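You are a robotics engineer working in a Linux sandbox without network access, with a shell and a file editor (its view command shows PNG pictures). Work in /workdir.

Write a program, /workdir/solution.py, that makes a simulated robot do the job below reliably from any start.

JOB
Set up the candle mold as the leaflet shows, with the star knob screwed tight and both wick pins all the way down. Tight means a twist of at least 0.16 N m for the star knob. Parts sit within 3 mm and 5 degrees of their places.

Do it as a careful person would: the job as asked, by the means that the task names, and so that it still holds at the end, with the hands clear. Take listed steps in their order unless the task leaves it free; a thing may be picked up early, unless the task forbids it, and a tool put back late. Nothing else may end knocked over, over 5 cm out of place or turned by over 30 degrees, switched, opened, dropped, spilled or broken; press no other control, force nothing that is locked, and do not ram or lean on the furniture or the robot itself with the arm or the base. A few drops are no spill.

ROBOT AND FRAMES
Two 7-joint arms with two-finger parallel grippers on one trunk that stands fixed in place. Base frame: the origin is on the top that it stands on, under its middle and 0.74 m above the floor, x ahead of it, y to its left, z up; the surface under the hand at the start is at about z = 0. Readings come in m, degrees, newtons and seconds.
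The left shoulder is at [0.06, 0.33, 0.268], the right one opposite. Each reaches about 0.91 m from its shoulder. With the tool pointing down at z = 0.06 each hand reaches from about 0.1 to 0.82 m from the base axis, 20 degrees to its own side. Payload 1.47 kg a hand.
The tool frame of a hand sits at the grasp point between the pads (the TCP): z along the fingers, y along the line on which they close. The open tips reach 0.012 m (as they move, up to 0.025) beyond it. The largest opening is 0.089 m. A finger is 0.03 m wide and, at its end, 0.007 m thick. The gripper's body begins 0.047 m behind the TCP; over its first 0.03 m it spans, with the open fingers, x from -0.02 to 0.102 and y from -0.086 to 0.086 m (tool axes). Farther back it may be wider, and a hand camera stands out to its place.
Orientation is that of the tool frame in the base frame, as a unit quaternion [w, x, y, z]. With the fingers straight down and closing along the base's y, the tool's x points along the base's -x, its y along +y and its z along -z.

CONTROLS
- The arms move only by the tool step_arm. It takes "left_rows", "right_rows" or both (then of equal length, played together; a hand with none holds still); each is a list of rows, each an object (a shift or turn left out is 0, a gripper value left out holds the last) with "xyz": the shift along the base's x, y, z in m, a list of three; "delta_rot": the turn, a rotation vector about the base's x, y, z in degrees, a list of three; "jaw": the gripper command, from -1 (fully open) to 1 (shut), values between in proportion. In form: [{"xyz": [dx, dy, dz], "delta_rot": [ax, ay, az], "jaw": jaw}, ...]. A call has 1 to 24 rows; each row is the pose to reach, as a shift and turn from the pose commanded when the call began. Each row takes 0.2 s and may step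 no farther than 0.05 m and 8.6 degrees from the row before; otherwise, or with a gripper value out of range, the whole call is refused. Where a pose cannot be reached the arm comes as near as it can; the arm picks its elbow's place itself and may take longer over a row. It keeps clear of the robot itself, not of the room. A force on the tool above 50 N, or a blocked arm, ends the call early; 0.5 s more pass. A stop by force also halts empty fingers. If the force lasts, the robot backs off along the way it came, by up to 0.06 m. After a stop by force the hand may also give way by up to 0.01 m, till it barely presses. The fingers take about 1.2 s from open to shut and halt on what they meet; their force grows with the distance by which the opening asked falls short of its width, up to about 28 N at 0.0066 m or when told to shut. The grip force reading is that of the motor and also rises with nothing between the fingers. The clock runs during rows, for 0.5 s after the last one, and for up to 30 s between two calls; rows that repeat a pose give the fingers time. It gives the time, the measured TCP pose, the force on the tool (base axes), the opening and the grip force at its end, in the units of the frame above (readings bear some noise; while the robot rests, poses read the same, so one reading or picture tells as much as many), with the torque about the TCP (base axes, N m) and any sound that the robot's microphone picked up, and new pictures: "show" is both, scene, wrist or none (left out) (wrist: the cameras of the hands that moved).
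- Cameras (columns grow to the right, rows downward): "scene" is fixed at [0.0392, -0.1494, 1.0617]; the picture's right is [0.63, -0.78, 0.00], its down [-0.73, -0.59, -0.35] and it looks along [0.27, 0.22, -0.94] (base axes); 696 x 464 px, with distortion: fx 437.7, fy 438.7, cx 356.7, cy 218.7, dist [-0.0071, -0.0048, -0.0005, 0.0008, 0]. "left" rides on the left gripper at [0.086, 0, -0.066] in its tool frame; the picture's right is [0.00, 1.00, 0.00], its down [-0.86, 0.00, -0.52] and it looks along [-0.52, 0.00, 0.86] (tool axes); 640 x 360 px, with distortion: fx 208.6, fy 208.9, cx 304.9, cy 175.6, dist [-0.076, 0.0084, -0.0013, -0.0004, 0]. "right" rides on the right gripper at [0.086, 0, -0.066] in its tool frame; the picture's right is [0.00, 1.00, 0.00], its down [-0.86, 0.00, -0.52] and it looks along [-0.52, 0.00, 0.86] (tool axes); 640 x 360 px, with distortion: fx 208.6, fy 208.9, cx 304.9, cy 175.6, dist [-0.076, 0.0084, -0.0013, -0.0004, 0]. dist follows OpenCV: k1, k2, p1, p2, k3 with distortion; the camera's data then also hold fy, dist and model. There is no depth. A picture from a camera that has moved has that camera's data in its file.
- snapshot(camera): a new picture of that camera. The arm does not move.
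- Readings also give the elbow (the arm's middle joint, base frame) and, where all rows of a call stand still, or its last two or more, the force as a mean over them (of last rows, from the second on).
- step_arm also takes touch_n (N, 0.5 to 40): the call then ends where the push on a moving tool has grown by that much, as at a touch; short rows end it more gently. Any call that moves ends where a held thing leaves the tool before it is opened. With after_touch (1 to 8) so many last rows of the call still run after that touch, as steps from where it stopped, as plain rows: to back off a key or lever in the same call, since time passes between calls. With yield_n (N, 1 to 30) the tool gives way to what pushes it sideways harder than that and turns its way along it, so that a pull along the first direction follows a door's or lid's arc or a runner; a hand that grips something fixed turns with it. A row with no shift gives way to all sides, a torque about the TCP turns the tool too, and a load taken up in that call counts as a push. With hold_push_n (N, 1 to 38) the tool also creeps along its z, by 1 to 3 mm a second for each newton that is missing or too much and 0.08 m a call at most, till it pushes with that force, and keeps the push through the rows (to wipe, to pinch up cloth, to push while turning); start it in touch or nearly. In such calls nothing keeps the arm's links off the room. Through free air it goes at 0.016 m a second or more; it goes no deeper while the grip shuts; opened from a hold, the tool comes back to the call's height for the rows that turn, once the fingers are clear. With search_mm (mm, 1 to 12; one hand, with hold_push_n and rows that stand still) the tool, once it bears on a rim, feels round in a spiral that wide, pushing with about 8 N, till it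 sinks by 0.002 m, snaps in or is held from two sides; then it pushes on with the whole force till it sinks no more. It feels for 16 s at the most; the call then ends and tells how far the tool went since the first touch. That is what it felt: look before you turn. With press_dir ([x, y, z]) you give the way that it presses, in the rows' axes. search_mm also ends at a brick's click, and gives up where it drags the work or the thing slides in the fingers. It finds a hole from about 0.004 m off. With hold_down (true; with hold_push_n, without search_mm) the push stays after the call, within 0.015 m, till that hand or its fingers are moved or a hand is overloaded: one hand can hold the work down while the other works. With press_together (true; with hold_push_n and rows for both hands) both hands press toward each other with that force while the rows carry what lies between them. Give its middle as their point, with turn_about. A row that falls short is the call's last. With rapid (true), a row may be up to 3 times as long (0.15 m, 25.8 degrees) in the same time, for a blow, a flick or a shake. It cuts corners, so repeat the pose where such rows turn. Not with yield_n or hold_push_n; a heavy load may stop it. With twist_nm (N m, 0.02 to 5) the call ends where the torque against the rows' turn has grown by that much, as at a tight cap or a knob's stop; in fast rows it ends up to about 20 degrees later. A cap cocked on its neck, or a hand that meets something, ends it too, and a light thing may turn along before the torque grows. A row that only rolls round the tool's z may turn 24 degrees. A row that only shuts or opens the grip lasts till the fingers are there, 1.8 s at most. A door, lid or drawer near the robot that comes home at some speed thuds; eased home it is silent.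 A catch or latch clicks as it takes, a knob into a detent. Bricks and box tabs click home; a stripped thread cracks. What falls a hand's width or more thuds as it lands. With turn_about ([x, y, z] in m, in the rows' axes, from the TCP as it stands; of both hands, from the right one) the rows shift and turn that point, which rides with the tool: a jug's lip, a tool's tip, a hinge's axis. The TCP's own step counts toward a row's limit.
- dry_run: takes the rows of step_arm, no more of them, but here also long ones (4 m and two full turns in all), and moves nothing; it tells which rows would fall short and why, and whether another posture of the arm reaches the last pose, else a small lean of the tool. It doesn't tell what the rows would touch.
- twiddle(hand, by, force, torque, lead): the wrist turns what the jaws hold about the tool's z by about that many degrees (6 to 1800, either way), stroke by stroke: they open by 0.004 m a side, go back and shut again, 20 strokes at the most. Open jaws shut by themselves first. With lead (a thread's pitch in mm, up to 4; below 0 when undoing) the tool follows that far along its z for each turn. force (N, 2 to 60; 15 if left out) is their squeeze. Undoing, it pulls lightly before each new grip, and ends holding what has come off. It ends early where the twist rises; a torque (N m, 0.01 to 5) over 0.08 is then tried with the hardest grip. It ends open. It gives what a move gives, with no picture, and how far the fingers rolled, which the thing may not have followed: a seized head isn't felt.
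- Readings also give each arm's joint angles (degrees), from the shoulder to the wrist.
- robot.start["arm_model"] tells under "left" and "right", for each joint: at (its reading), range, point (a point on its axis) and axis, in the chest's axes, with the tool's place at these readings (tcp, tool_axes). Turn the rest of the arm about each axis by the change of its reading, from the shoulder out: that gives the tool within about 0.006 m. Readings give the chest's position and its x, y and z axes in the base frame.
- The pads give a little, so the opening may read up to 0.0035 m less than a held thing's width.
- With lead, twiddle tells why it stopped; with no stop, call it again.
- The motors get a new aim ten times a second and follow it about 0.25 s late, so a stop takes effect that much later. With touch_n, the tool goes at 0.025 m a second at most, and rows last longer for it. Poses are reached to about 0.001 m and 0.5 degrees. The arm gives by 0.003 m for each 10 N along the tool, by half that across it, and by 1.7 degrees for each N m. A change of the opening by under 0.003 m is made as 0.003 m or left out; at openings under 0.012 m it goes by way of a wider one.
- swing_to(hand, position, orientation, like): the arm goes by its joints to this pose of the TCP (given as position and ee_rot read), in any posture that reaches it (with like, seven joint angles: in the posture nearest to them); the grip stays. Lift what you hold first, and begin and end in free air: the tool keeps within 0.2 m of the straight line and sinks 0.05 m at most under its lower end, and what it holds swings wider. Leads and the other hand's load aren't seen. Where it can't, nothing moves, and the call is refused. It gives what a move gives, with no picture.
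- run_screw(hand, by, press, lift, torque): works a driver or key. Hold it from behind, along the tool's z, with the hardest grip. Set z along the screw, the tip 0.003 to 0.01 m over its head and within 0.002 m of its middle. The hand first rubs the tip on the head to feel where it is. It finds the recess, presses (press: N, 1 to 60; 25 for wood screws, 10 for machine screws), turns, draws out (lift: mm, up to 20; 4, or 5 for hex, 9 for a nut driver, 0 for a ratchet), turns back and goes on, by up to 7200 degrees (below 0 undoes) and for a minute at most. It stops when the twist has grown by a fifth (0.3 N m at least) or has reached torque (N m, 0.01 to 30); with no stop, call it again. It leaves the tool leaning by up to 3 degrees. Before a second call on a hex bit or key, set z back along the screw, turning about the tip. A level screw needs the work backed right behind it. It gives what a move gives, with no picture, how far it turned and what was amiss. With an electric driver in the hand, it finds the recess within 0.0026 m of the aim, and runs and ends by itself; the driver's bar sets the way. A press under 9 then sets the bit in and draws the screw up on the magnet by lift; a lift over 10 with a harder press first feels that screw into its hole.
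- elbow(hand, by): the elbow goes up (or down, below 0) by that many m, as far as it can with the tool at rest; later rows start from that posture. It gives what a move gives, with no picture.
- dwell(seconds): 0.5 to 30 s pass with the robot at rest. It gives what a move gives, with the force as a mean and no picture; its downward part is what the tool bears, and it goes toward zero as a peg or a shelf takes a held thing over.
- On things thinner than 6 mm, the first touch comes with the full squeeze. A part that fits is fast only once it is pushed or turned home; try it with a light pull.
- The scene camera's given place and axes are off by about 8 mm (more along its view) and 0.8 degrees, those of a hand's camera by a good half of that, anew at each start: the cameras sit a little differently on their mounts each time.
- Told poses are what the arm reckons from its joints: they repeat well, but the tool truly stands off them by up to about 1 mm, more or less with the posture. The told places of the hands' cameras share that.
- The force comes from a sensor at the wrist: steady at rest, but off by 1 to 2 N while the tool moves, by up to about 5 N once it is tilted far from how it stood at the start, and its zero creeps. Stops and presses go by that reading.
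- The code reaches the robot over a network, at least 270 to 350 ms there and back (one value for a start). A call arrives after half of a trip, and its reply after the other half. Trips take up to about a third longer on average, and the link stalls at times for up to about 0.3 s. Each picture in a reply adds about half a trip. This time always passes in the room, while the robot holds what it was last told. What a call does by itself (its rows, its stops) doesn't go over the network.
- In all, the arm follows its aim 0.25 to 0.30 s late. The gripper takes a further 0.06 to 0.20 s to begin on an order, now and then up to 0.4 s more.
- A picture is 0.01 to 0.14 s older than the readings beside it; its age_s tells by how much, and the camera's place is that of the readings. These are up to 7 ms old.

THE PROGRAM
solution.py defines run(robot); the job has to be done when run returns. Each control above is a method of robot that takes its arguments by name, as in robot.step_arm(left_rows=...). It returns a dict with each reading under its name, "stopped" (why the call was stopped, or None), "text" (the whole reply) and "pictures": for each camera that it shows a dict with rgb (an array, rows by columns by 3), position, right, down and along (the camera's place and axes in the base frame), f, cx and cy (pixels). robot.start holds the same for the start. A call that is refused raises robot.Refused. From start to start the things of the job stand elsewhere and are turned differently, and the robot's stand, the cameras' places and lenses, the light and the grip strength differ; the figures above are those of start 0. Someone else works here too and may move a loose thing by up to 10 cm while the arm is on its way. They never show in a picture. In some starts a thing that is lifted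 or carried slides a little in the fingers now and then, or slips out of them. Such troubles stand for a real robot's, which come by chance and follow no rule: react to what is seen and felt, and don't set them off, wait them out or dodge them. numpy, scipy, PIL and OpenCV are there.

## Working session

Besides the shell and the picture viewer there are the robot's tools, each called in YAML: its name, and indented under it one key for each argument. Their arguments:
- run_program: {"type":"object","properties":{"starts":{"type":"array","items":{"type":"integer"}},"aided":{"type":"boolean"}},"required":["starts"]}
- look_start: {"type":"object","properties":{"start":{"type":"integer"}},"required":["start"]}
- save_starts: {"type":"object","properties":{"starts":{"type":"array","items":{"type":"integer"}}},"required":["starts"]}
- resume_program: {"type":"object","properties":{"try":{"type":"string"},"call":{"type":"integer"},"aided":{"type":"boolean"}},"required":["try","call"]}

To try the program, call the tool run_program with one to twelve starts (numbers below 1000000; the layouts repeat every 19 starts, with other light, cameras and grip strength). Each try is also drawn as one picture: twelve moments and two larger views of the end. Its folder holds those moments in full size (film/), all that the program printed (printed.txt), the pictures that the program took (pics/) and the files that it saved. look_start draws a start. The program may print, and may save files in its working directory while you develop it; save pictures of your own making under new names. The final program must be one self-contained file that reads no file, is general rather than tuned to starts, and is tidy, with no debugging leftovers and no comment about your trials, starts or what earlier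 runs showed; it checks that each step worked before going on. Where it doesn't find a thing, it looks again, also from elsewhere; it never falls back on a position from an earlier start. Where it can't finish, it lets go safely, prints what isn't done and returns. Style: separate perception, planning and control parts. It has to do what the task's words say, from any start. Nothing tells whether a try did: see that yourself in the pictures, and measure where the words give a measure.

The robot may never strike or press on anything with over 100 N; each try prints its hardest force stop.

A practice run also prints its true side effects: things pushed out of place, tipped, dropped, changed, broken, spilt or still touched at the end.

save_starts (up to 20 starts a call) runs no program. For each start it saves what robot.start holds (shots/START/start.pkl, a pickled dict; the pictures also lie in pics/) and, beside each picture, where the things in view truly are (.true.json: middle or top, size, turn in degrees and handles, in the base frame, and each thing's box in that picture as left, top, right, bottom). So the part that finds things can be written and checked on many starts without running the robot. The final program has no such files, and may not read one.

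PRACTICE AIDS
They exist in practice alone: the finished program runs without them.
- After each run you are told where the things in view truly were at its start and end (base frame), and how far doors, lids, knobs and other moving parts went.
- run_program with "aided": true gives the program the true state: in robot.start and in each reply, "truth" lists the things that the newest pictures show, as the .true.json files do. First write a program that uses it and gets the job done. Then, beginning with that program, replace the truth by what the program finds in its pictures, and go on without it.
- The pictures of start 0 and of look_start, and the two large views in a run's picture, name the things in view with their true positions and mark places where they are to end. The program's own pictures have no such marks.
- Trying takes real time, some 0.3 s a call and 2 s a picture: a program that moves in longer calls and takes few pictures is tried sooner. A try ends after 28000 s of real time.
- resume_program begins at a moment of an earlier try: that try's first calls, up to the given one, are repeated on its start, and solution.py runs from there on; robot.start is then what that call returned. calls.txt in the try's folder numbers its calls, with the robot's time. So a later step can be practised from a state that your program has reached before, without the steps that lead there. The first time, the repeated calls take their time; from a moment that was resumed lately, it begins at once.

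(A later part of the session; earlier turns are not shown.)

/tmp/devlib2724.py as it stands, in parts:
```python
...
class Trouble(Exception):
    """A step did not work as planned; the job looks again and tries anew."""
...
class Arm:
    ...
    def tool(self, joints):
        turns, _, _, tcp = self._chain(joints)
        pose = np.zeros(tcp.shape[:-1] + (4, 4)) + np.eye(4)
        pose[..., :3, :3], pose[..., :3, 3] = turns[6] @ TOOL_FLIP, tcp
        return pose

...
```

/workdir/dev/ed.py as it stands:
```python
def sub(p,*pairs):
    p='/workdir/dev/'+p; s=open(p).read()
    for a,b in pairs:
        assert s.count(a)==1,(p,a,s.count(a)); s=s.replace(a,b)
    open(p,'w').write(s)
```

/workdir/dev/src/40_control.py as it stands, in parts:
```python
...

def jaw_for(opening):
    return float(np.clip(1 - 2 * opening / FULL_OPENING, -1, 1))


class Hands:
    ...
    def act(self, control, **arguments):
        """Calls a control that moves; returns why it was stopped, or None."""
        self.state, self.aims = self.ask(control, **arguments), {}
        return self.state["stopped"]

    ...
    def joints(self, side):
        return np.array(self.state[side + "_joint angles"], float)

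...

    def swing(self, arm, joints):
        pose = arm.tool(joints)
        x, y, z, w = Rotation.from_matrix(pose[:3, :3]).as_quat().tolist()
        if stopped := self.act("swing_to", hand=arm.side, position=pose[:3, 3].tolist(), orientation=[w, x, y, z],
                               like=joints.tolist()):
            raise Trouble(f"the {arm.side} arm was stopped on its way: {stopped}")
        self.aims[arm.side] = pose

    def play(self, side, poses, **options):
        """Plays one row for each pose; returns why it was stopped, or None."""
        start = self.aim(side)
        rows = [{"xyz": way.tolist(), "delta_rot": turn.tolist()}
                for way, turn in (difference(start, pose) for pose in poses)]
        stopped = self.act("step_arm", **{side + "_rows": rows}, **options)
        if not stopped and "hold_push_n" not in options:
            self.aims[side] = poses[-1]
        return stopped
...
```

```bash
cd /workdir/dev; cat src/00_head.py src/15_hand.py; cat mock1.py
```

```text
"""Sets up the two-cavity candle mold: seals, tubes, yoke, star knob, wick pins.

The file has five parts: geometry and the parts' shapes, perception, planning, control, and the job.
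Poses are 4 x 4 matrices in the base frame; lengths are in m and angles in degrees.
"""
import heapq
import itertools
from collections import Counter
from dataclasses import dataclass, field, replace
from functools import cache, partial

import cv2
import numpy as np
from scipy.linalg import block_diag
from scipy.ndimage import median_filter, minimum_filter
from scipy.spatial.distance import cdist
from scipy.spatial.transform import Rotation

SIDES = ("left", "right")
OTHER = {"left": "right", "right": "left"}
OUTWARD = {"left": 1, "right": -1}
UP = np.array([0.0, 0.0, 1.0])


class Trouble(Exception):
    """A step did not work as planned; the job looks again and tries anew."""


class Barred(Trouble):
    """The arm has no way to a posture, or the robot refused it."""


class Stuck(Trouble):
    """No plan was found for the scene as it is known."""


class Moved(Trouble):
    """A thing is not where the plan had it."""


# ======================================================================================================
# Geometry
# ======================================================================================================

def frame(rotation=None, origin=(0.0, 0.0, 0.0)):
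    pose = np.eye(4)
    if rotation is not None:
        pose[:3, :3] = rotation
    pose[:3, 3] = origin
    return pose


def shift(x=0.0, y=0.0, z=0.0):
    return frame(None, (x, y, z))


def spin(axis, degrees):
    """Turn about axis "x", "y" or "z"; an array of angles gives an array of poses."""
    angle = np.radians(np.asarray(degrees, float))
    i, j = {"x": (1, 2), "y": (2, 0), "z": (0, 1)}[axis]
    pose = np.zeros(angle.shape + (4, 4)) + np.eye(4)
    pose[..., i, i] = pose[..., j, j] = np.cos(angle)
    pose[..., j, i] = np.sin(angle)
    pose[..., i, j] = -pose[..., j, i]
    return pose


def invert(pose):
    return frame(pose[:3, :3].T, -pose[:3, :3].T @ pose[:3, 3])


def carry(pose, points):
    """Points given in a frame (or in each of many frames), in that frame's parent."""
    return np.asarray(points) @ np.swapaxes(pose[..., :3, :3], -1, -2) + (
        pose[:3, 3] if pose.ndim == 2 else pose[..., None, :3, 3])


def unit(vectors):
    return vectors / (np.linalg.norm(vectors, axis=-1, keepdims=True) + 1e-12)


def moved(pose, by):
    return frame(pose[:3, :3], pose[:3, 3] + by)


def nudged(pose, by, pivot):
    """The pose shifted by by[:3] and turned about the pivot by the rotation vector by[3:] (radians)."""
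    return frame(Rotation.from_rotvec(by[3:]).as_matrix(), pivot + by[:3]) @ moved(pose, -pivot)


def difference(start, end):
    """The shift and the rotation vector, both in the parent's axes, that lead from start to end."""
    turn = Rotation.from_matrix(end[:3, :3] @ start[:3, :3].T).as_rotvec(degrees=True)
    return end[:3, 3] - start[:3, 3], turn


def between(start, end, step, turn_step):
    """Poses on the straight way from start to end, without start."""
    way, turn = difference(start, end)
    count = int(np.ceil(max(np.linalg.norm(way) / step, np.linalg.norm(turn) / turn_step, 1e-6)))
    return [frame(Rotation.from_rotvec(turn * t, degrees=True).as_matrix() @ start[:3, :3], start[:3, 3] + way * t)
            for t in np.arange(1, count + 1) / count]


def angle_between(a, b):
    return float(np.degrees(np.arctan2(np.linalg.norm(np.cross(a, b)), np.dot(a, b))))


def bearing(vector):
    return float(np.degrees(np.arctan2(vector[1], vector[0])))


def heading(pose):
    return bearing(pose[:3, 0])


def ramp(values, low, high):
    return np.clip((values - low) / (high - low), 0, 1)


def ring(radius, count, z=0.0):
    angle = np.arange(count) * 2 * np.pi / count
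    return np.stack([radius * np.cos(angle), radius * np.sin(angle), np.full(count, z)], 1)


def lattice(xs, ys, zs):
    return np.array(list(itertools.product(xs, ys, zs)), float)


@dataclass
class Solid:
    """A box, or a drum about its own z, for collision checks."""
    pose: np.ndarray
    half: np.ndarray
    round: bool = False

    def at(self, pose):
        return Solid(pose @ self.pose, self.half, self.round)

    def distance(self, points):
        local = (points - self.pose[:3, 3]) @ self.pose[:3, :3]
        if self.round:
            out = np.stack([np.hypot(local[..., 0], local[..., 1]), np.abs(local[..., 2])], -1) - self.half[1:]
        else:
            out = np.abs(local) - self.half
        return np.linalg.norm(np.maximum(out, 0), axis=-1) + np.minimum(out.max(-1), 0)

    def blocks(self, eye, points):
        """Which points are hidden from the eye by this solid."""
        start = self.pose[:3, :3].T @ (eye - self.pose[:3, 3])[:, None]
        ray = self.pose[:3, :3].T @ (points - eye).T + 1e-12
        through, half = -start / ray, np.abs(self.half[:, None] / ray)
        enter, leave = (through - half).max(0), (through + half).min(0)
        if self.round:
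            square = ray[0] ** 2 + ray[1] ** 2
            through = -(start[0] * ray[0] + start[1] * ray[1]) / square
            half = np.sqrt(np.maximum(through ** 2 - (start[0] ** 2 + start[1] ** 2 - self.half[0] ** 2) / square, 0))
            enter, leave = np.maximum(enter, through - half), np.minimum(leave, through + half)
        return np.maximum(enter, 0) < np.minimum(leave, 1 - 0.001 / np.linalg.norm(ray, axis=0))

    def surface(self):
        """Points spread over the solid's outline."""
        xs, ys, zs = (np.linspace(-h, h, int(2 * h / 0.015) + 2) for h in self.half)
        local = np.vstack([ring(self.half[0], 8, z) for z in zs]) if self.round else lattice(xs, ys, zs)
        return carry(self.pose, local)


def box(length, width, bottom, top, x=0.0, y=0.0):
    return Solid(shift(x, y, (bottom + top) / 2), np.array([length, width, top - bottom]) / 2)


def drum(radius, bottom, top):
    return Solid(shift(z=(bottom + top) / 2), np.array([radius, radius, (top - bottom) / 2]), True)


FULL_OPENING = 0.0889
MAST = [drum(0.055, 0, 0.09), box(0.19, 0.06, 0, 0.125, x=-0.03),
        drum(0.04, 0, 0.95).at(shift(0.016, 0, 0) @ spin("y", -13.7))]


def tip_reach(opening):
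    """How far the fingertips stand beyond the TCP."""
    return float(np.sqrt(0.055 ** 2 - (opening / 2 - 0.009) ** 2) - 0.030)


def hand_solids(opening):
    """The parts of a hand that stand in its camera's view, in the tool frame."""
    pad, tip = opening / 2, tip_reach(opening)
    fingers = [box(0.032, width, tip - back, tip - front, y=side * (pad + width / 2)) for side in (-1, 1)
               for width, front, back in ((0.008, -0.001, 0.02), (0.015, 0.008, 0.05), (0.04, 0.03, 0.1))]
    return fingers + [box(0.054, 0.12, -0.12, -0.044)]
"""Offline closed-loop mock: kinematics, crude contacts, flat renderer. usage: mock1.py start[:trouble] ..."""
import sys,pickle,json,time,glob,cv2,numpy as np
sys.path.insert(0,'/workdir/dev')
from data import S
from scipy.spatial.transform import Rotation
TILT={(8,'seal'):178,(10,'seal'):-2,(13,'knob'):-10,(16,'seal'):87,(18,'knob'):23}
def all_truth(st):
    d={}
    for k in (st%19,st%19+19):
      for f in glob.glob(f'/workdir/shots/{k}/pics/*.true.json'):
        for x in json.load(open(f))['things']: d[(x['name'],tuple(np.round(x['centre'],2)))]=x
    return list(d.values())
PAINT=dict(metal=(150,150,150),red=(190,40,35),yellow=(235,200,70),slate=(55,57,65),blue=(40,110,210),pale=(225,225,222)); PAINT['not mat']=(165,140,115); PAINT['pale or not mat']=(225,225,222)
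class Mock:
    class Refused(Exception): pass
    def __init__(s,st,trouble='',seed=0):
        s.rng=np.random.default_rng(st+1000*seed); s.trouble=trouble
        s.start=pickle.load(open(f'/workdir/shots/{st}/start.pkl','rb')); s.things=[]
        for t in S.things_from_truth(all_truth(st)):
            if any(u.kind==t.kind and np.linalg.norm(u.middle-t.middle)<0.02 for u in s.things): continue
            if t.kind in('seal','knob') and t.tilt>3:
                h=TILT.get((st%19,t.kind))
                if h is None:
                    b=min([u for u in S.things_from_truth(all_truth(st)) if u.kind=='board'],key=lambda u:np.linalg.norm(u.middle-t.centre)); d=t.centre-b.middle; h=np.degrees(np.arctan2(d[1],d[0])); h=90*round(h/90)
                t.pose=S.shift(*t.centre)@S.spin('z',h)@S.spin('y',t.raw['tilt'])@S.spin('z',30)@S.shift(z=-t.height/2)
            s.things.append(t)
        B=[t for t in s.things if t.kind=='board']; b0=[t for t in s.things if t.kind=='base'][0]
        if len(B)==1:
            c=np.mean([t.middle for t in s.things if t.kind=='pin'],0); s.things.append(S.Thing('board',S.shift(*(c*(1,1,0)))@S.spin('z',0)@S.shift(*(-c*(1,1,0)))@B[0].pose)); d=S.unit((c-B[0].middle)*(1,1,0)); ax=np.eye(3)[np.abs(d).argmax()]*np.sign(d[np.abs(d).argmax()]); s.things[-1].pose=S.moved(B[0].pose,ax*0.45)
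        s.base=[t for t in s.things if t.kind=='base'][0]; s.base.pose=S.moved(s.base.pose,(0,0,-s.base.pose[2,3]))
        s.table=(-0.1,0.65,-0.5,0.7) if s.base.pose[0,3]<0.35 else (-0.1,1.05,-0.39,0.38)
        s.arms={h:S.Arm(h,s.start) for h in S.SIDES}; s.q={h:np.array(s.start[h+'_joint angles']) for h in S.SIDES}; s.op={h:0.0889 for h in S.SIDES}
        s.mount={h:S.Mount(np.array([0.086,0,-0.066]),S.nudged(np.eye(4),s.rng.normal(size=6)*np.r_[[0.004]*3,[0.007]*3],np.zeros(3))) for h in S.SIDES}
        s.held={}; s.t=0; s.force=0; s.twist=0; s.knob=None; s.seated=[]; s.pics=0; s.carried=0; s.log=[]; s.side='left'
        s.start.update(s.out()); s.start['pictures']={h:s.picture(h,False) for h in S.SIDES}
    def tool(s,h): return s.arms[h].tool(s.q[h])
    def out(s,stopped=None):
        o=dict(stopped=stopped,time_s=round(s.t,1),text='')
        for h in S.SIDES:
            T=s.tool(h); x,y,z,w=Rotation.from_matrix(T[:3,:3]).as_quat()
            o.update({h+'_position':T[:3,3].round(4).tolist(),h+'_ee_rot':[w,x,y,z],h+'_joint angles':s.q[h].round(1).tolist(),h+'_opening':s.op[h],h+'_grasp_force':20*(h in s.held),h+'_contact_force':[0,0,s.force],h+'_ft_torque':[0,0,s.twist]})
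        return o
    def picture(s,h,draw=True):
        T=s.tool(h); R=T[:3,:3]@np.array([[0,1,0],[-0.8572,0,-0.515],[-0.515,0,0.8572]]).T
        p=dict(position=S.carry(T,[0.086,0,-0.066]),right=R[:,0],down=R[:,1],along=R[:,2],f=208.6,fy=208.6,cx=305.,cy=176.,dist=[0]*5,rgb=np.zeros((360,640,3),np.uint8))
        if not draw: return p
        V=S.View(p,s.mount[h],T,s.op[h]); im=np.zeros((1080,1920,3),np.uint8); im[:]=(140,105,75); C=S.invert(V.camera); eye=V.camera[:3,3]
        def fill(P,col):
            L=S.carry(C,P)
            if L[:,2].max()<0.02: return
            if L[:,2].min()<0.02:
                a=L[L[:,2]>=0.02][:,None]; b=L[L[:,2]<0.02][None]; L=np.vstack([a[:,0],(a+(b-a)*((a[...,2:]-0.02)/(a[...,2:]-b[...,2:]))).reshape(-1,3)])
            u=((L[:,:2]/L[:,2:]*208.6+(305,176))+0.5)*3-0.5
            cv2.fillConvexPoly(im,np.int32(np.round(cv2.convexHull(np.float32(u))*16)),col,8,4)
        fill(S.lattice(s.table[:2],s.table[2:],(0,)),(70,113,108)); items=[]
        for t in s.things:
            if t.kind in('board','base'):
                if t.kind=='board': fill(t.points(),PAINT['not mat']); continue
                fill(S.carry(t.pose,S.slab(0.17,0.076,0.01,0,0.012)),(120,120,120)); fill(S.carry(t.pose,S.RIMS['base'][0][0]),(225,225,228))
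                for r in S.RIMS['base'][1:]: fill(S.carry(t.pose,r[0]),(175,175,178))
            for i,(paint,l) in enumerate(S.LUMPS[t.kind]):
                P=S.carry(t.pose,l); lv=1 if t.kind=='seal' and t in s.seated else 0
                items.append((np.linalg.norm(P.mean(0)-eye)+lv-0.2*(t.kind in('yoke','knob','pin') and P[:,2].mean()>0.1)-0.1*(t.kind in('knob','pin') and P[:,2].mean()>0.118),P,PAINT[paint],t if i==len(S.LUMPS[t.kind])-1 or t.kind=='yoke' else None))
        for so in V.hand: items.append((np.linalg.norm(so.pose[:3,3]-eye)-0.3,so.surface(),(35,35,35),None))
        for _,P,col,t in sorted(items,key=lambda x:-x[0]):
            fill(P,col)
            if t and t.kind!='base':
                for rim,face,side in S.RIMS.get(t.kind,[]):
                    R_=S.carry(t.pose,rim)
                    if face*t.pose[:3,2]@(eye-R_.mean(0))>0: fill(R_,(240,240,240) if side>0 else (25,22,22))
        im=cv2.GaussianBlur(cv2.resize(im,(640,360),interpolation=cv2.INTER_AREA),(0,0),0.6)
        p['rgb']=np.uint8(np.clip(im+s.rng.normal(size=im.shape)*2,0,255)); s.pics+=1; s.last=p['rgb']
        return p
    def snapshot(s,camera): s.t+=0.5; return dict(pictures={camera:s.picture(camera)},stopped=None)
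    def sync(s):
        for h,(t,pl) in s.held.items():
            if t is not s.knob: t.pose=s.tool(h)@pl
    def check(s,h,path,what):
        held=s.held.get(h); T=s.arms[h].tool(path)
        near=[t for t in s.things if not(held and t is held[0])]
        sp=S.Space(s.arms[h],[x for t in near for x in t.solids()],s.arms[S.OTHER[h]],s.q[S.OTHER[h]]); sp.other_radii=sp.other_radii-0.015
        g=min(sp.hand_gaps(T,s.op[h]).min()+0.002,sp.link_gaps(path).min()+0.01)
        if held and what=='swing': g=min(g,sp.load_gaps(T,S.Thing(held[0].kind,held[1])).min()+0.003)
        if g<-0.0025: print(f'   !! collision {what} {h} {g*1000:.1f} mm at t={s.t:.0f}')
    def events(s,h,goal):
        kind,_,what=s.trouble.partition('.')
        if h in s.held and s.held[h][0].kind==kind and what.startswith('drop'):
            t,_=s.held.pop(h); s.op[h]=0; s.trouble=''; att=what[4:] or '0'
            R=S.spin('z',s.rng.uniform(0,360))@(S.spin('x',float(att)) if kind=='yoke' else S.spin('y',float(att))@S.spin('z',30))
            for _ in range(200):
                p=t.middle*(1,1,0)+s.rng.normal(size=3)*(0.08,0.08,0); u=S.Thing(kind,R); u.pose=S.moved(R,p-u.middle*(1,1,0)-(0,0,u.points()[:,2].min()))
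                if all(x.distance(u.points()).min()>0.005 for o in s.things if o is not t for x in o.solids()) and s.table[2]+0.08<p[1]<s.table[3]-0.08 and 0.2<p[0]<s.table[1]-0.08: break
            t.pose=u.pose; print('   [dropped at',p.round(2),']'); return 'the thing left the hand'
        if h in s.held and s.held[h][0].kind==kind and what=='slide':
            t,pl=s.held[h]; s.held[h]=(t,S.invert(s.tool(h))@S.moved(t.pose,(0,0,-0.004))); s.trouble=''; print('   [slid]')
        if what=='move':
            for t in s.things:
                if t.kind==kind and t not in s.seated and np.linalg.norm((t.middle-goal)[:2])<0.06 and goal[2]<0.3 and (kind!='base' or h in s.held):
                    for _ in range(200):
                        a=s.rng.uniform(0,6.3); d=s.rng.uniform(0.03,0.1); N=S.nudged(np.eye(4),np.array([d*np.cos(a),d*np.sin(a),0,0,0,s.rng.normal()*0.3]),t.middle*(1,1,0)); u=S.Thing(kind,N@t.pose)
                        if kind!='base': u.pose[2,3]-=u.points()[:,2].min()
                        P=np.vstack([x.surface() for x in u.solids()])
                        if all(x.distance(P).min()>0.005 for o in s.things if o is not t and o not in s.seated for x in o.solids()) and u.middle[0]>0.17:
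                            t.pose=u.pose
                            for o in s.seated if kind=='base' else (): o.pose=N@o.pose
                            print('   [moved by %.0f mm]'%(d*1000)); break
                    s.trouble=''; break
    def swing_to(s,hand,position,orientation,like):
        path=np.linspace(s.q[hand],like,20); s.check(hand,path,'swing'); s.t+=1.5+np.abs(path[0]-path[-1]).max()/60
        s.q[hand]=np.array(like); s.sync(); st=s.events(hand,np.array(position)); s.sync(); return s.out(st)
    def floor(s,t):
        """lowest height for the held thing's lowest point"""
        P=t.points(); low=P[P[:,2]<P[:,2].min()+0.001].mean(0); end=t.pose[:3,3] if t.tilt<90 else S.carry(t.pose,[0,0,S.TUBE_LENGTH]); loc=S.carry(S.invert(s.base.pose),end)
        if abs(loc[0])<0.085 and abs(loc[1])<0.038:
            e=np.hypot(abs(loc[0])-(0 if t.kind in('yoke','knob') else 0.045),loc[1]); s.err=e; ok=e<{'tube':0.002,'seal':0.002}.get(t.kind,0.0013)
            return S.SEAT_HEIGHT[t.kind]+(0 if ok and t.kind!='knob' else S.ENTRY_DEPTH[t.kind]),ok
        return 0.0,False
    def goto(s,h,poses):
        path=s.arms[h].follow(s.q[h],poses)
        if path is None:
            lo,hi=s.arms[h].low.copy(),s.arms[h].high.copy(); s.arms[h].low=lo-5; s.arms[h].high=hi+5; path=s.arms[h].follow(s.q[h],poses); s.arms[h].low,s.arms[h].high=lo,hi
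        if path is None: print('   !! fell short',h,s.t); return
        s.check(h,path,'move'); s.q[h]=path[-1]; s.sync()
    def step_arm(s,**k):
        st=None; s.force=0; s.twist=0
        for h in S.SIDES:
            rows=k.get(h+'_rows')
            if rows is None: continue
            assert 1<=len(rows)<=24,len(rows)
            X=np.array([[0]*6]+[list(r.get('xyz',[0,0,0]))+list(r.get('delta_rot',[0,0,0])) for r in rows],float); d=np.diff(X,axis=0); T=s.tool(h)
            assert np.linalg.norm(d[:,:3],axis=1).max()<=0.05 and (np.linalg.norm(d[:,3:],axis=1).max()<=8.6 or np.abs(np.cross(d[:,3:],T[:3,2])).max()<0.01 and np.abs(d[:,3:]).max()<=24)
            s.t+=0.9+0.2*len(rows)
            ps=[S.frame(Rotation.from_rotvec(x[3:],degrees=True).as_matrix()@T[:3,:3],T[:3,3]+x[:3]) for x in X[1:]]
            held=s.held.get(h)
            if 'hold_push_n' in k and not X[:,3:].any(): ps=[S.moved(T,(0,0,-0.01))]
            if held and held[0] is s.knob:
                if X[-1,2]>0 and not X[-1,3:].any(): s.force=-3; continue
                if s.tight and 'twist_nm' in k: s.twist=0.23; st='the torque grew'; continue
            elif held and ps[-1][2,3]<T[2,3]:
                u=S.Thing(held[0].kind,ps[-1]@held[1]); f,ok=s.floor(u); over=f-u.points()[:,2].min()
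                if over>0:
                    if 'touch_n' not in k and 'hold_push_n' not in k: print('   !! rammed',over)
                    ps=[S.moved(ps[-1],(0,0,over))]; st='touch'; s.log.append(f'{held[0].kind[:2]}{s.err*1000:.1f}') if f>0 and 'touch_n' in k else 0
            if held and held[0].kind=='knob' and s.knob is None and 'hold_push_n' in k and X[-1,3:].any() and s.floor(held[0])[1]: s.knob=held[0]; s.tight=False
            if 'jaw' in rows[-1]:
                s.t+=1; want=(1-rows[-1]['jaw'])/2*0.0889
                if want>s.op[h]:
                    s.op[h]=want
                    if held:
                        t=s.held.pop(h)[0]; f,ok=s.floor(t); t.pose=S.moved(t.pose,(0,0,(f-t.points()[:,2].min()) if t is not s.knob else 0))
                        if ok and t not in s.seated:
                            loc=S.invert(s.base.pose)@t.pose; t.pose=s.base.pose@S.nearest_twin(t.kind,S.seat_of(t.kind,0 if t.kind in('yoke','knob') else np.sign(loc[0,3])),loc,t.kind=='knob'); s.seated.append(t)
                        elif not ok and t.tilt<(60 if t.kind=='seal' else 25): t.pose=S.shift(*t.pose[:2,3],f)@S.spin('z',S.heading(t.pose))
                        elif t.kind=='yoke' and t.tilt<80: t.pose=S.shift(*t.pose[:2,3],f)@S.spin('z',S.heading(t.pose))@S.shift(x=0.03*np.sign(t.pose[2,0])); print('   [toppled]')
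                        elif t.kind=='seal' and t.tilt>110: t.pose=S.shift(*t.middle[:2],S.SEAL_TOP)@S.spin('x',180)
                        elif not ok: print('   [left tilted %.0f]'%t.tilt)
                elif not held:
                    old=s.op[h]; s.op[h]=want; best=None
                    for t in s.things if want<old-0.004 and (want==0 or abs(want-0.0475)<1e-4 or abs(want-0.0405)<1e-4) else ():
                        if t.kind in S.SEAT_HEIGHT:
                            P=S.lattice(np.linspace(-0.015,0.015,7),np.arange(-old/2,old/2,0.0005),(0.006,0.012,0.018)); ins=np.min([x.distance(S.carry(T,P)) for x in t.solids()],0)<0
                            if ins.any(): best=(t,P[ins,1].min(),P[ins,1].max())
                    if best:
                        t,a,b=best; s.op[h]=b-a if t.kind!='knob' else 0.032; s.held[h]=(t,S.shift(y=-(a+b)/2)@S.invert(T)@t.pose); s.sync()
                        if t in s.seated and t is not s.knob: s.seated.remove(t)
            s.goto(h,ps)
        return s.out(st)
    def twiddle(s,hand,by,lead,torque):
        s.t+=110; assert s.knob; T=s.tool(hand); s.held.pop(hand,None); s.op[hand]=0.048; d=s.knob.pose[2,3]-S.SEAT_HEIGHT['knob']
        s.knob.pose=s.base.pose@S.seat_of('knob',0)@S.spin('z',S.heading(T)-S.heading(s.base.pose)); s.goto(hand,[S.moved(T,(0,0,-d))]); s.tight=True
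        return s.out('the twist at the wrist rose to the torque asked for')
if __name__=='__main__':
    for a in sys.argv[1:]:
        st,_,tr=a.partition(':'); m=Mock(int(st),tr); t0=time.time(); print('==',a,flush=True); J=S.Job(m); plans=[]
        take=J.take
        def logged(t): plans.append(f'{t.part.kind[:2]}:{t.take.side[0]}{t.grasp.pitch}({t.cost:.0f})'+'*'*(not t.goal.on_mold)); take(t)
        J.take=logged; J.assemble(); J.finish()
        print('  ',' '.join(plans),'|',' '.join(m.log),f'| seated {len(m.seated)} sim {m.t:.0f} pics {m.pics} cpu {time.time()-t0:.0f}',flush=True); cv2.imwrite('/tmp/last.png',m.last[:,:,::-1])
```

```bash
cd /workdir/dev; cat ed.py; python3 - <<'E'
from ed import sub
sub('src/40_control.py',
('''    def swing(self, arm, joints):
        pose = arm.tool(joints)
        x, y, z, w = Rotation.from_matrix(pose[:3, :3]).as_quat().tolist()
        if stopped := self.act("swing_to", hand=arm.side, position=pose[:3, 3].tolist(), orientation=[w, x, y, z],
                               like=joints.tolist()):
            raise Trouble(f"the {arm.side} arm was stopped on its way: {stopped}")
        self.aims[arm.side] = pose
''','''    def swing(self, arm, joints):
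        """Swings to a posture; where the robot finds no way that far, it is given the way in halves."""
        start, pose = self.joints(arm.side), arm.tool(joints)
        x, y, z, w = Rotation.from_matrix(pose[:3, :3]).as_quat().tolist()
        try:
            stopped = self.act("swing_to", hand=arm.side, position=pose[:3, 3].tolist(), orientation=[w, x, y, z],
                               like=joints.tolist())
        except Barred:
            if np.abs(joints - start).max() < SHORT_SWING:
                raise
            self.swing(arm, (start + joints) / 2)
            return self.swing(arm, joints)
        if stopped:
            raise Trouble(f"the {arm.side} arm was stopped on its way: {stopped}")
        self.aims[arm.side] = pose
'''),
('''def jaw_for(opening):''','''SHORT_SWING = 20.0


def jaw_for(opening):'''))
E
cat src/38_planner.py; cat src/35_grasps.py
```

```text
def sub(p,*pairs):
    p='/workdir/dev/'+p; s=open(p).read()
    for a,b in pairs:
        assert s.count(a)==1,(p,a,s.count(a)); s=s.replace(a,b)
    open(p,'w').write(s)


THREAD_START = 150.0
STOPOVER_COST, HIGHEST_COST = 1.5, 40
OPEN_PLACE = np.array([0.45, -0.2, 0.0])

# An overturned part is let go in one of these attitudes: (least tilt that counts as overturned, attitudes).
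RIGHTING = {"seal": (100, list(spin("y", (55, 62)))), "yoke": (60, [spin("y", 90)]),
            "knob": (100, [spin("y", 88) @ spin("z", 30)])}
FREE_TURN = {"seal": 180, "tube": 45, "yoke": 90, "knob": 45, "pin": 45}

# Places from which the left hand looks over the table, and the right one mirrored: (x, y, yaw, pitch).
LOOKOUTS = ((0.32, 0.2, 0, 15), (0.5, 0.0, -90, 15))
MORE_LOOKOUTS = ((0.4, 0.3, 90, 15), (0.55, 0.1, 0, 15), (0.4, 0.1, 160, 10))
LOOKOUT_HEIGHT = 0.38


def downward(x, y, z, yaw, pitch=0.0):
    return shift(x, y, z) @ spin("z", yaw) @ spin("x", 180) @ spin("y", pitch)


@dataclass
class Goal:
    """Where a part is to be put: into its seat, or down on the mat, turned by up to some angle, to be taken anew."""
    pose: np.ndarray
    on_mold: bool
    free_turn: float = 180.0


@dataclass
class Transfer:
    cost: float
    part: Thing
    grasp: Grasp
    take: Visit
    goal: Goal


class Planner:
    """Chooses arms, grasps and ways for the scene as it is known."""

    def __init__(self, arms, scene, joints_of):
        self.arms, self.scene, self.joints_of = arms, scene, joints_of
        self.unseen = []
        self.setbacks = Counter()
        self.rest = {}
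        for side, arm in arms.items():
            postures = arm.postures(downward(0.2, 0.6 * OUTWARD[side], 0.40, 60 * OUTWARD[side]))
            self.rest[side] = postures[arm.strain(postures).argmin()]

    def space(self, side, without=None, other_joints=None):
        """What an arm has to avoid, with the other arm at rest unless its joints are given."""
        solids = [solid for thing in self.scene.things if thing not in (without, self.scene.held)
                  for solid in thing.solids()]
        return Space(self.arms[side], solids + self.unseen, self.arms[OTHER[side]],
                     self.rest[OTHER[side]] if other_joints is None else other_joints)

    def posture(self, side, pose):
        """The easiest free posture for a tool pose, or None."""
        postures = self.arms[side].postures(pose)
        if len(postures):
            postures = postures[self.space(side).path_gaps(postures, FULL_OPENING) > 0.005]
        return postures[self.arms[side].strain(postures).argmin()] if len(postures) else None

    def high_views(self, side, lookouts):
        for x, y, yaw, pitch in lookouts:
            yield self.posture(side, downward(x, y * OUTWARD[side], LOOKOUT_HEIGHT, yaw * OUTWARD[side], pitch))

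    def round_views(self, side, middle):
        """Postures that look at a point on the table from three sides."""
        for turn in bearing(middle - self.arms[side].shoulder) + np.array([-100, 0, 100]):
            postures = (self.posture(side, downward(*middle[:2], z, turn) @ shift(-0.03)) for z in (0.2, 0.27))
            yield from itertools.islice((joints for joints in postures if joints is not None), 1)

    def put(self, side, part, grasp, goal, joints):
        """The visit that puts a held part at its goal, or None.

        The knob has to sit in line with the wrist. If the fingers are in the way, a part may be let go
        a little over the mat, and a pin a little over its seat.
        """
        screwing = goal.on_mold and part.kind == "knob"
        if screwing and not grasp.in_line:
            return None
        if goal.on_mold:
            poses = goal.pose @ twins_of(part.kind, any_turn=screwing)
        else:
            twins, middle = goal.pose @ twins_of(part.kind, 2), Thing(part.kind, goal.pose).middle
            tools = twins @ grasp.pose
            poses = (shift(*middle) @ spin("z", np.arange(-goal.free_turn, goal.free_turn, 15))
                     @ moved(twins[np.argmin(np.abs(tools[:, 2, 1]) + tools[:, 2, 2])], -middle))
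        space, gaps = self.space(side, part), [0.0]
        if part.kind == "pin" or not goal.on_mold:
            gaps += [0.008, 0.016] + [0.03, 0.045] * (part.kind == "seal")
        for gap in gaps:
            lift = 0.01 + (ENTRY_DEPTH[part.kind] - gap) * goal.on_mold
            visit = best_visit(space, part.kind, shift(z=0.003 + gap) @ poses, grasp, joints, False, lift,
                               THREAD_START * screwing)
            if visit:
                return replace(visit, cost=visit.cost + 200 * gap, gap=gap)
        return None

    def takes(self, part, stands_for=None, fineness=1):
        """The ways of taking a part: (least cost, part, grasp, a function that plans the visit)."""
        on_mold = any(np.linalg.norm((part.middle - mold.middle)[:2]) < 0.08 for mold in self.scene.of_kind("base"))
        lift = ENTRY_DEPTH[part.kind] + 0.01 if on_mold else 0.05 if part.kind == "pin" else 0.02
        poses = part.pose @ twins_of(part.kind, 12 / fineness)
        grasps = [*usual_grasps(part.kind), *other_grasps(part.kind, 15 // fineness)]
        return [(grasp.cost + self.setbacks[part.kind, side, grasp.pitch], stands_for or part, grasp,
                 cache(partial(best_visit, space, part.kind, poses, grasp, self.joints_of(side), True, lift)))
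                for side in SIDES for space in [self.space(side, stands_for or part)] for grasp in grasps]

    def transfer(self, takes, goal, limit):
        """The cheapest of the takes, if there is one under the limit, after which the part can be put at the goal."""
        best = None
        for cost, part, grasp, plan in sorted(takes, key=lambda take: take[0]):
            if cost + 1.5 > limit:
                break
            take = not (goal.on_mold and part.kind == "knob" and not grasp.in_line) and plan()
            put = take and cost + take.cost + 0.5 < limit and self.put(take.side, part, grasp, goal, take.joints)
            if put and cost + take.cost + put.cost < limit:
                best = Transfer(cost + take.cost + put.cost, part, grasp, take, goal)
                limit = best.cost
        return best

    def stopovers(self, part, near, attitude=np.eye(4)):
        """Goals on bare mat, apart from everything and from each other, nearest to a point first.

        A part that is not upright there has its top toward the robot, give or take its free turn.
        """
        spots, lying = self.scene.bare_spots, Thing(part.kind, frame(attitude[:3, :3]))
        foot = np.r_[lying.middle[:2], lying.points()[:, 2].min()]
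        for solid in self.scene.solids(part):
            spots = spots[solid.distance(spots + 0.005 * UP) > 0.05 + part.size / 2]
        while len(spots):
            spot = spots[np.linalg.norm(spots - near, axis=1).argmin()]
            spots = spots[np.linalg.norm(spots - spot, axis=1) > 0.07]
            pose = shift(*spot) @ spin("z", bearing(-spot) - bearing(attitude[:3, 2])) @ moved(lying.pose, -foot)
            yield Goal(pose, False, 180 if lying.tilt < 5 else FREE_TURN[part.kind])

    def by_stopover(self, part, takes, seat, limit):
        """The cheapest transfer that stands the part where it is easily fitted from; its cost includes that."""
        best = None
        for near in ((part.middle + seat.pose[:3, 3]) / 2, OPEN_PLACE):
            for stop in itertools.islice(self.stopovers(part, near), 4):
                second = self.transfer(self.takes(Thing(part.kind, stop.pose), part), seat, min(limit - 3, 7))
                first = second and self.transfer(takes, stop, limit - second.cost - STOPOVER_COST)
                if first:
                    best = replace(first, cost=first.cost + second.cost + STOPOVER_COST)
                    limit = best.cost - 1
        return best

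    def to_open_place(self, part, takes):
        """A transfer that turns an overturned part a good way back, or else just brings it to an open place.

        The knob is laid on its side and the yoke stood on its end. A seal is leant on its edge and tips upright.
        """
        overturned, turned = RIGHTING.get(part.kind, (180, []))
        for attitude in turned * (part.tilt > overturned) + [part.pose]:
            stops = (stop for stop in self.stopovers(part, OPEN_PLACE, attitude)
                     if np.linalg.norm(stop.pose[:2, 3] - part.pose[:2, 3]) > 0.06)
            for stop in itertools.islice(stops, 5):
                if transfer := self.transfer(takes, stop, HIGHEST_COST):
                    return transfer
        return None

    def fetch(self, parts, seat):
        """A transfer of one of the parts into the seat, or to a place from which that is easier."""
        for fineness in (1, 3):
            takes = {part: self.takes(part, fineness=fineness) for part in parts}
            best = self.transfer(sum(takes.values(), []), seat, HIGHEST_COST)
            for part in parts:
                if part.kind != "pin" and (best is None or best.cost > 8):
                    best = self.by_stopover(part, takes[part], seat, best.cost if best else HIGHEST_COST) or best
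            for part in parts:
                best = best or self.to_open_place(part, takes[part])
            if best:
                return best
        raise Stuck(f"no way was found to take the {parts[0].kind}")


@dataclass(eq=False)
class Grasp:
    """A tool pose in the part's frame, the opening that holds the part, and the opening to come with."""
    pose: np.ndarray
    width: float
    pitch: float
    cost: float

    @property
    def wide(self):
        return min(self.width + 0.018, FULL_OPENING)

    @property
    def in_line(self):
        """Whether a roll of the hand turns the part about its own axis."""
        return angle_between(self.pose[:3, 2], -UP) < 4 and np.linalg.norm(invert(self.pose)[:2, 3]) < 0.003


def pinch(width, spot, pitch, across=0.0, depth=0.0, cost=0.0):
    """A grasp that closes along the y of a frame in the part, coming down its z but for the pitch.

    The frame's origin lies "depth" behind the fingertips and "across" off their middle.
    """
    pose = spot @ spin("x", 180) @ spin("y", pitch) @ shift(-across, 0, depth - tip_reach(width))
    return Grasp(pose, width, pitch, cost + 0.3 * (pitch < 0))


def usual_grasps(kind):
    """Grasps from about the part's upper side that leave its foot free for the seat."""
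    for pitch in range(-60, 61, 10):
        sine, cost = np.sin(np.radians(abs(pitch))), (abs(pitch) / 25) ** 1.5
        corner = -np.sign(pitch) * min(0.008, 0.0004 * abs(pitch))
        dip = (0.015 - abs(corner)) * sine
        if kind == "seal" and abs(pitch) <= 40:
            yield pinch(2 * FLANGE_RADIUS, shift(z=0.003 + dip), pitch, corner, cost=cost)
        elif kind == "tube":
            for grip, more in ((0.030, 0.0), (0.018, 1.0)):
                yield pinch(2 * TUBE_RADIUS, shift(z=TUBE_LENGTH - grip), pitch, corner, cost=cost + more)
        elif kind == "yoke" and abs(pitch) <= 30:
            yield pinch(YOKE[1], shift(z=0.004 + 0.015 * sine), pitch, cost=cost)
        elif kind == "knob":
            spot = shift(z=max(HUB_TOP, 0.003 + 0.015 * sine))
            yield pinch(STAR_FLATS, spot, pitch, cost=cost)
            yield pinch(2 * STAR_RADIUS, spot @ spin("z", 30), pitch, cost=cost + 1)
        elif kind == "pin":
            yield pinch(2 * HEAD_RADIUS, shift(z=HEAD_BOTTOM + 0.003 + dip), pitch, corner, cost=cost)


# Where else a part can be pinched: (width, frame in the part, least depth between the pads).
PINCHES = {
    "seal": [(2 * FLANGE_RADIUS, shift(z=0.006), 0.001), (2 * PLUG_RADIUS, shift(z=0.013), 0.002)],
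    "tube": [(2 * TUBE_RADIUS, shift(z=TUBE_LENGTH - grip), 0.004) for grip in (0.024, 0.012)],
    "yoke": [(YOKE[1], shift(x, 0, z), 0.002) for x, z in ((0.0, 0.012), (-0.055, 0.009), (0.055, 0.009))]
    + [(YOKE[2], shift(0.05, 0, 0.009) @ spin("x", turn), 0.002) for turn in (-90, 90)],
    "knob": [(STAR_FLATS, shift(z=0.017), 0.003)]
    + [(2 * STAR_RADIUS, shift(z=height) @ spin("z", 30), 0.002) for height in (0.017, 0.0135)],
    "pin": [(2 * HEAD_RADIUS, shift(z=0.107), 0.002)]
    + [(2 * SHAFT_RADIUS, shift(z=height), 0.0015) for height in (0.075, 0.05)],
}


def other_grasps(kind, step):
    """Grasps from any side, for parts that lie awkwardly."""
    for (width, spot, depth), pitch, across in itertools.product(PINCHES[kind], range(-180, 180, step),
                                                                 (0.0, -0.009, 0.009)):
        depth += 0.003 * abs(np.sin(np.radians(pitch))) * (kind != "pin")
        yield pinch(width, spot, pitch, across, depth, 2 + abs(pitch) / 60 + 50 * abs(across) + 100 * abs(spot[0, 3]))


@dataclass
class Visit:
    """A reach to a tool pose: the first posture, the corners of the ways in and out, and the gap under the part."""
    side: str
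    joints: np.ndarray
    way_in: list
    way_out: list
    cost: float
    gap: float = 0.0


CLEAR_HEIGHT, BACK_OFF = 0.145, 0.04


def ways_up(arm, pose, first, below):
    """Ways from a tool pose, through a first shift, to where what hangs "below" the TCP is over everything."""
    near = moved(pose, first)
    home = unit((arm.shoulder - pose[:3, 3]) * (1, 1, 0))
    rise = max(CLEAR_HEIGHT + below - near[2, 3], 0.015)
    for inward in (0.0, 0.04, 0.09, 0.15, -0.05):
        yield [near, moved(near, rise * UP + inward * home)]


def hang_of(load):
    return max(0.03, -min(solid.surface()[:, 2].min() for solid in load.solids()))


def plan_visit(space, pose, opening, load, lift, joints_now, taking, roll):
    """Plans the empty way (along the fingers) and the loaded way (upward) to and from a tool pose."""
    arm = space.arm
    postures = arm.postures(pose)
    if not len(postures):
        return None
    costs = arm.strain(postures) + np.abs(postures - joints_now).max(1) / 300
    costs[(space.link_gaps(postures) < 0) | (arm.room_to_roll(postures) < roll)] = np.inf
    below = hang_of(Thing(load.kind, frame(pose[:3, :3]) @ load.pose))

    def load_passes(path):
        """A part that is taken from right beside something only has to get steadily away from that."""
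        tools = arm.tool(path[int(lift / 0.012) + 1:])
        gaps, way = space.load_gaps(tools, load), cdist(tools[:, :3, 3], tools[:1, :3, 3])
        return (gaps > taking * np.minimum(gaps[0] - 0.001 + 0.15 * way, 0)).all()

    def hand_passes(path):
        """The open hand has to keep off the part itself."""
        centres, radii = hand_balls(opening)
        return all((solid.at(pose).distance(carry(arm.tool(path), centres)) > radii).all() for solid in load.solids())

    def first_free(joints, ways, passes):
        for way in ways:
            path = arm.follow(joints, way)
            if path is not None and space.path_gaps(path, opening).min() > 0 and passes(path):
                return way, path[-1]
        return None

    for _ in range(4):
        best = int(np.argmin(costs))
        if not np.isfinite(costs[best]):
            break
        joints, cost = postures[best], costs[best]
        costs[np.abs(postures - joints).max(1) < 25] = np.inf
        empty = first_free(joints, ways_up(arm, pose, -BACK_OFF * pose[:3, 2], 0.03), hand_passes)
        loaded = empty and first_free(joints, ways_up(arm, pose, lift * UP, below), load_passes)
        if loaded:
            (way_in, begin), (way_out, _) = (empty, loaded) if taking else (loaded, empty)
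            return Visit(arm.side, begin, way_in[::-1] + [pose], way_out, float(cost))
    return None


def tool_poses(space, part_poses, grasp):
    """The (cost, tool pose) pairs of a grasp at which the hand is free and maybe in reach, cheapest first."""
    poses = part_poses @ grasp.pose
    wrist = poses[:, :3, 3] - WRIST_TO_TCP[2] * poses[:, :3, 2] - space.arm.shoulder
    poses = poses[(poses[:, 2, 2] < -0.3) & (np.linalg.norm(wrist, axis=1) < 0.72)]
    if not len(poses):
        return []
    gaps = np.minimum(space.hand_gaps(poses, grasp.wide), space.hand_gaps(poses, grasp.width))
    costs = (np.maximum(0, 1 - gaps / 0.015) ** 2).sum(1) + 2 * (1 + poses[:, 2, 2]) + 3 * np.abs(poses[:, 2, 1])
    return [(costs[i], poses[i]) for i in np.argsort(costs) if gaps[i].min() > 0]


def best_visit(space, kind, part_poses, grasp, joints_now, taking, lift, roll=0.0):
    """The best of the first few visits that work with this grasp at any of the part's poses."""
    load, best, tries = Thing(kind, invert(grasp.pose)), None, 0
    for cost, pose in tool_poses(space, part_poses, grasp):
        if best is not None and (cost + 0.3 > best.cost or tries > 5):
            break
        visit = plan_visit(space, pose, grasp.wide, load, lift, joints_now, taking, roll)
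        tries += visit is not None
        if visit is not None and (best is None or visit.cost + cost < best.cost):
            visit.cost += cost
            best = visit
    return best
```

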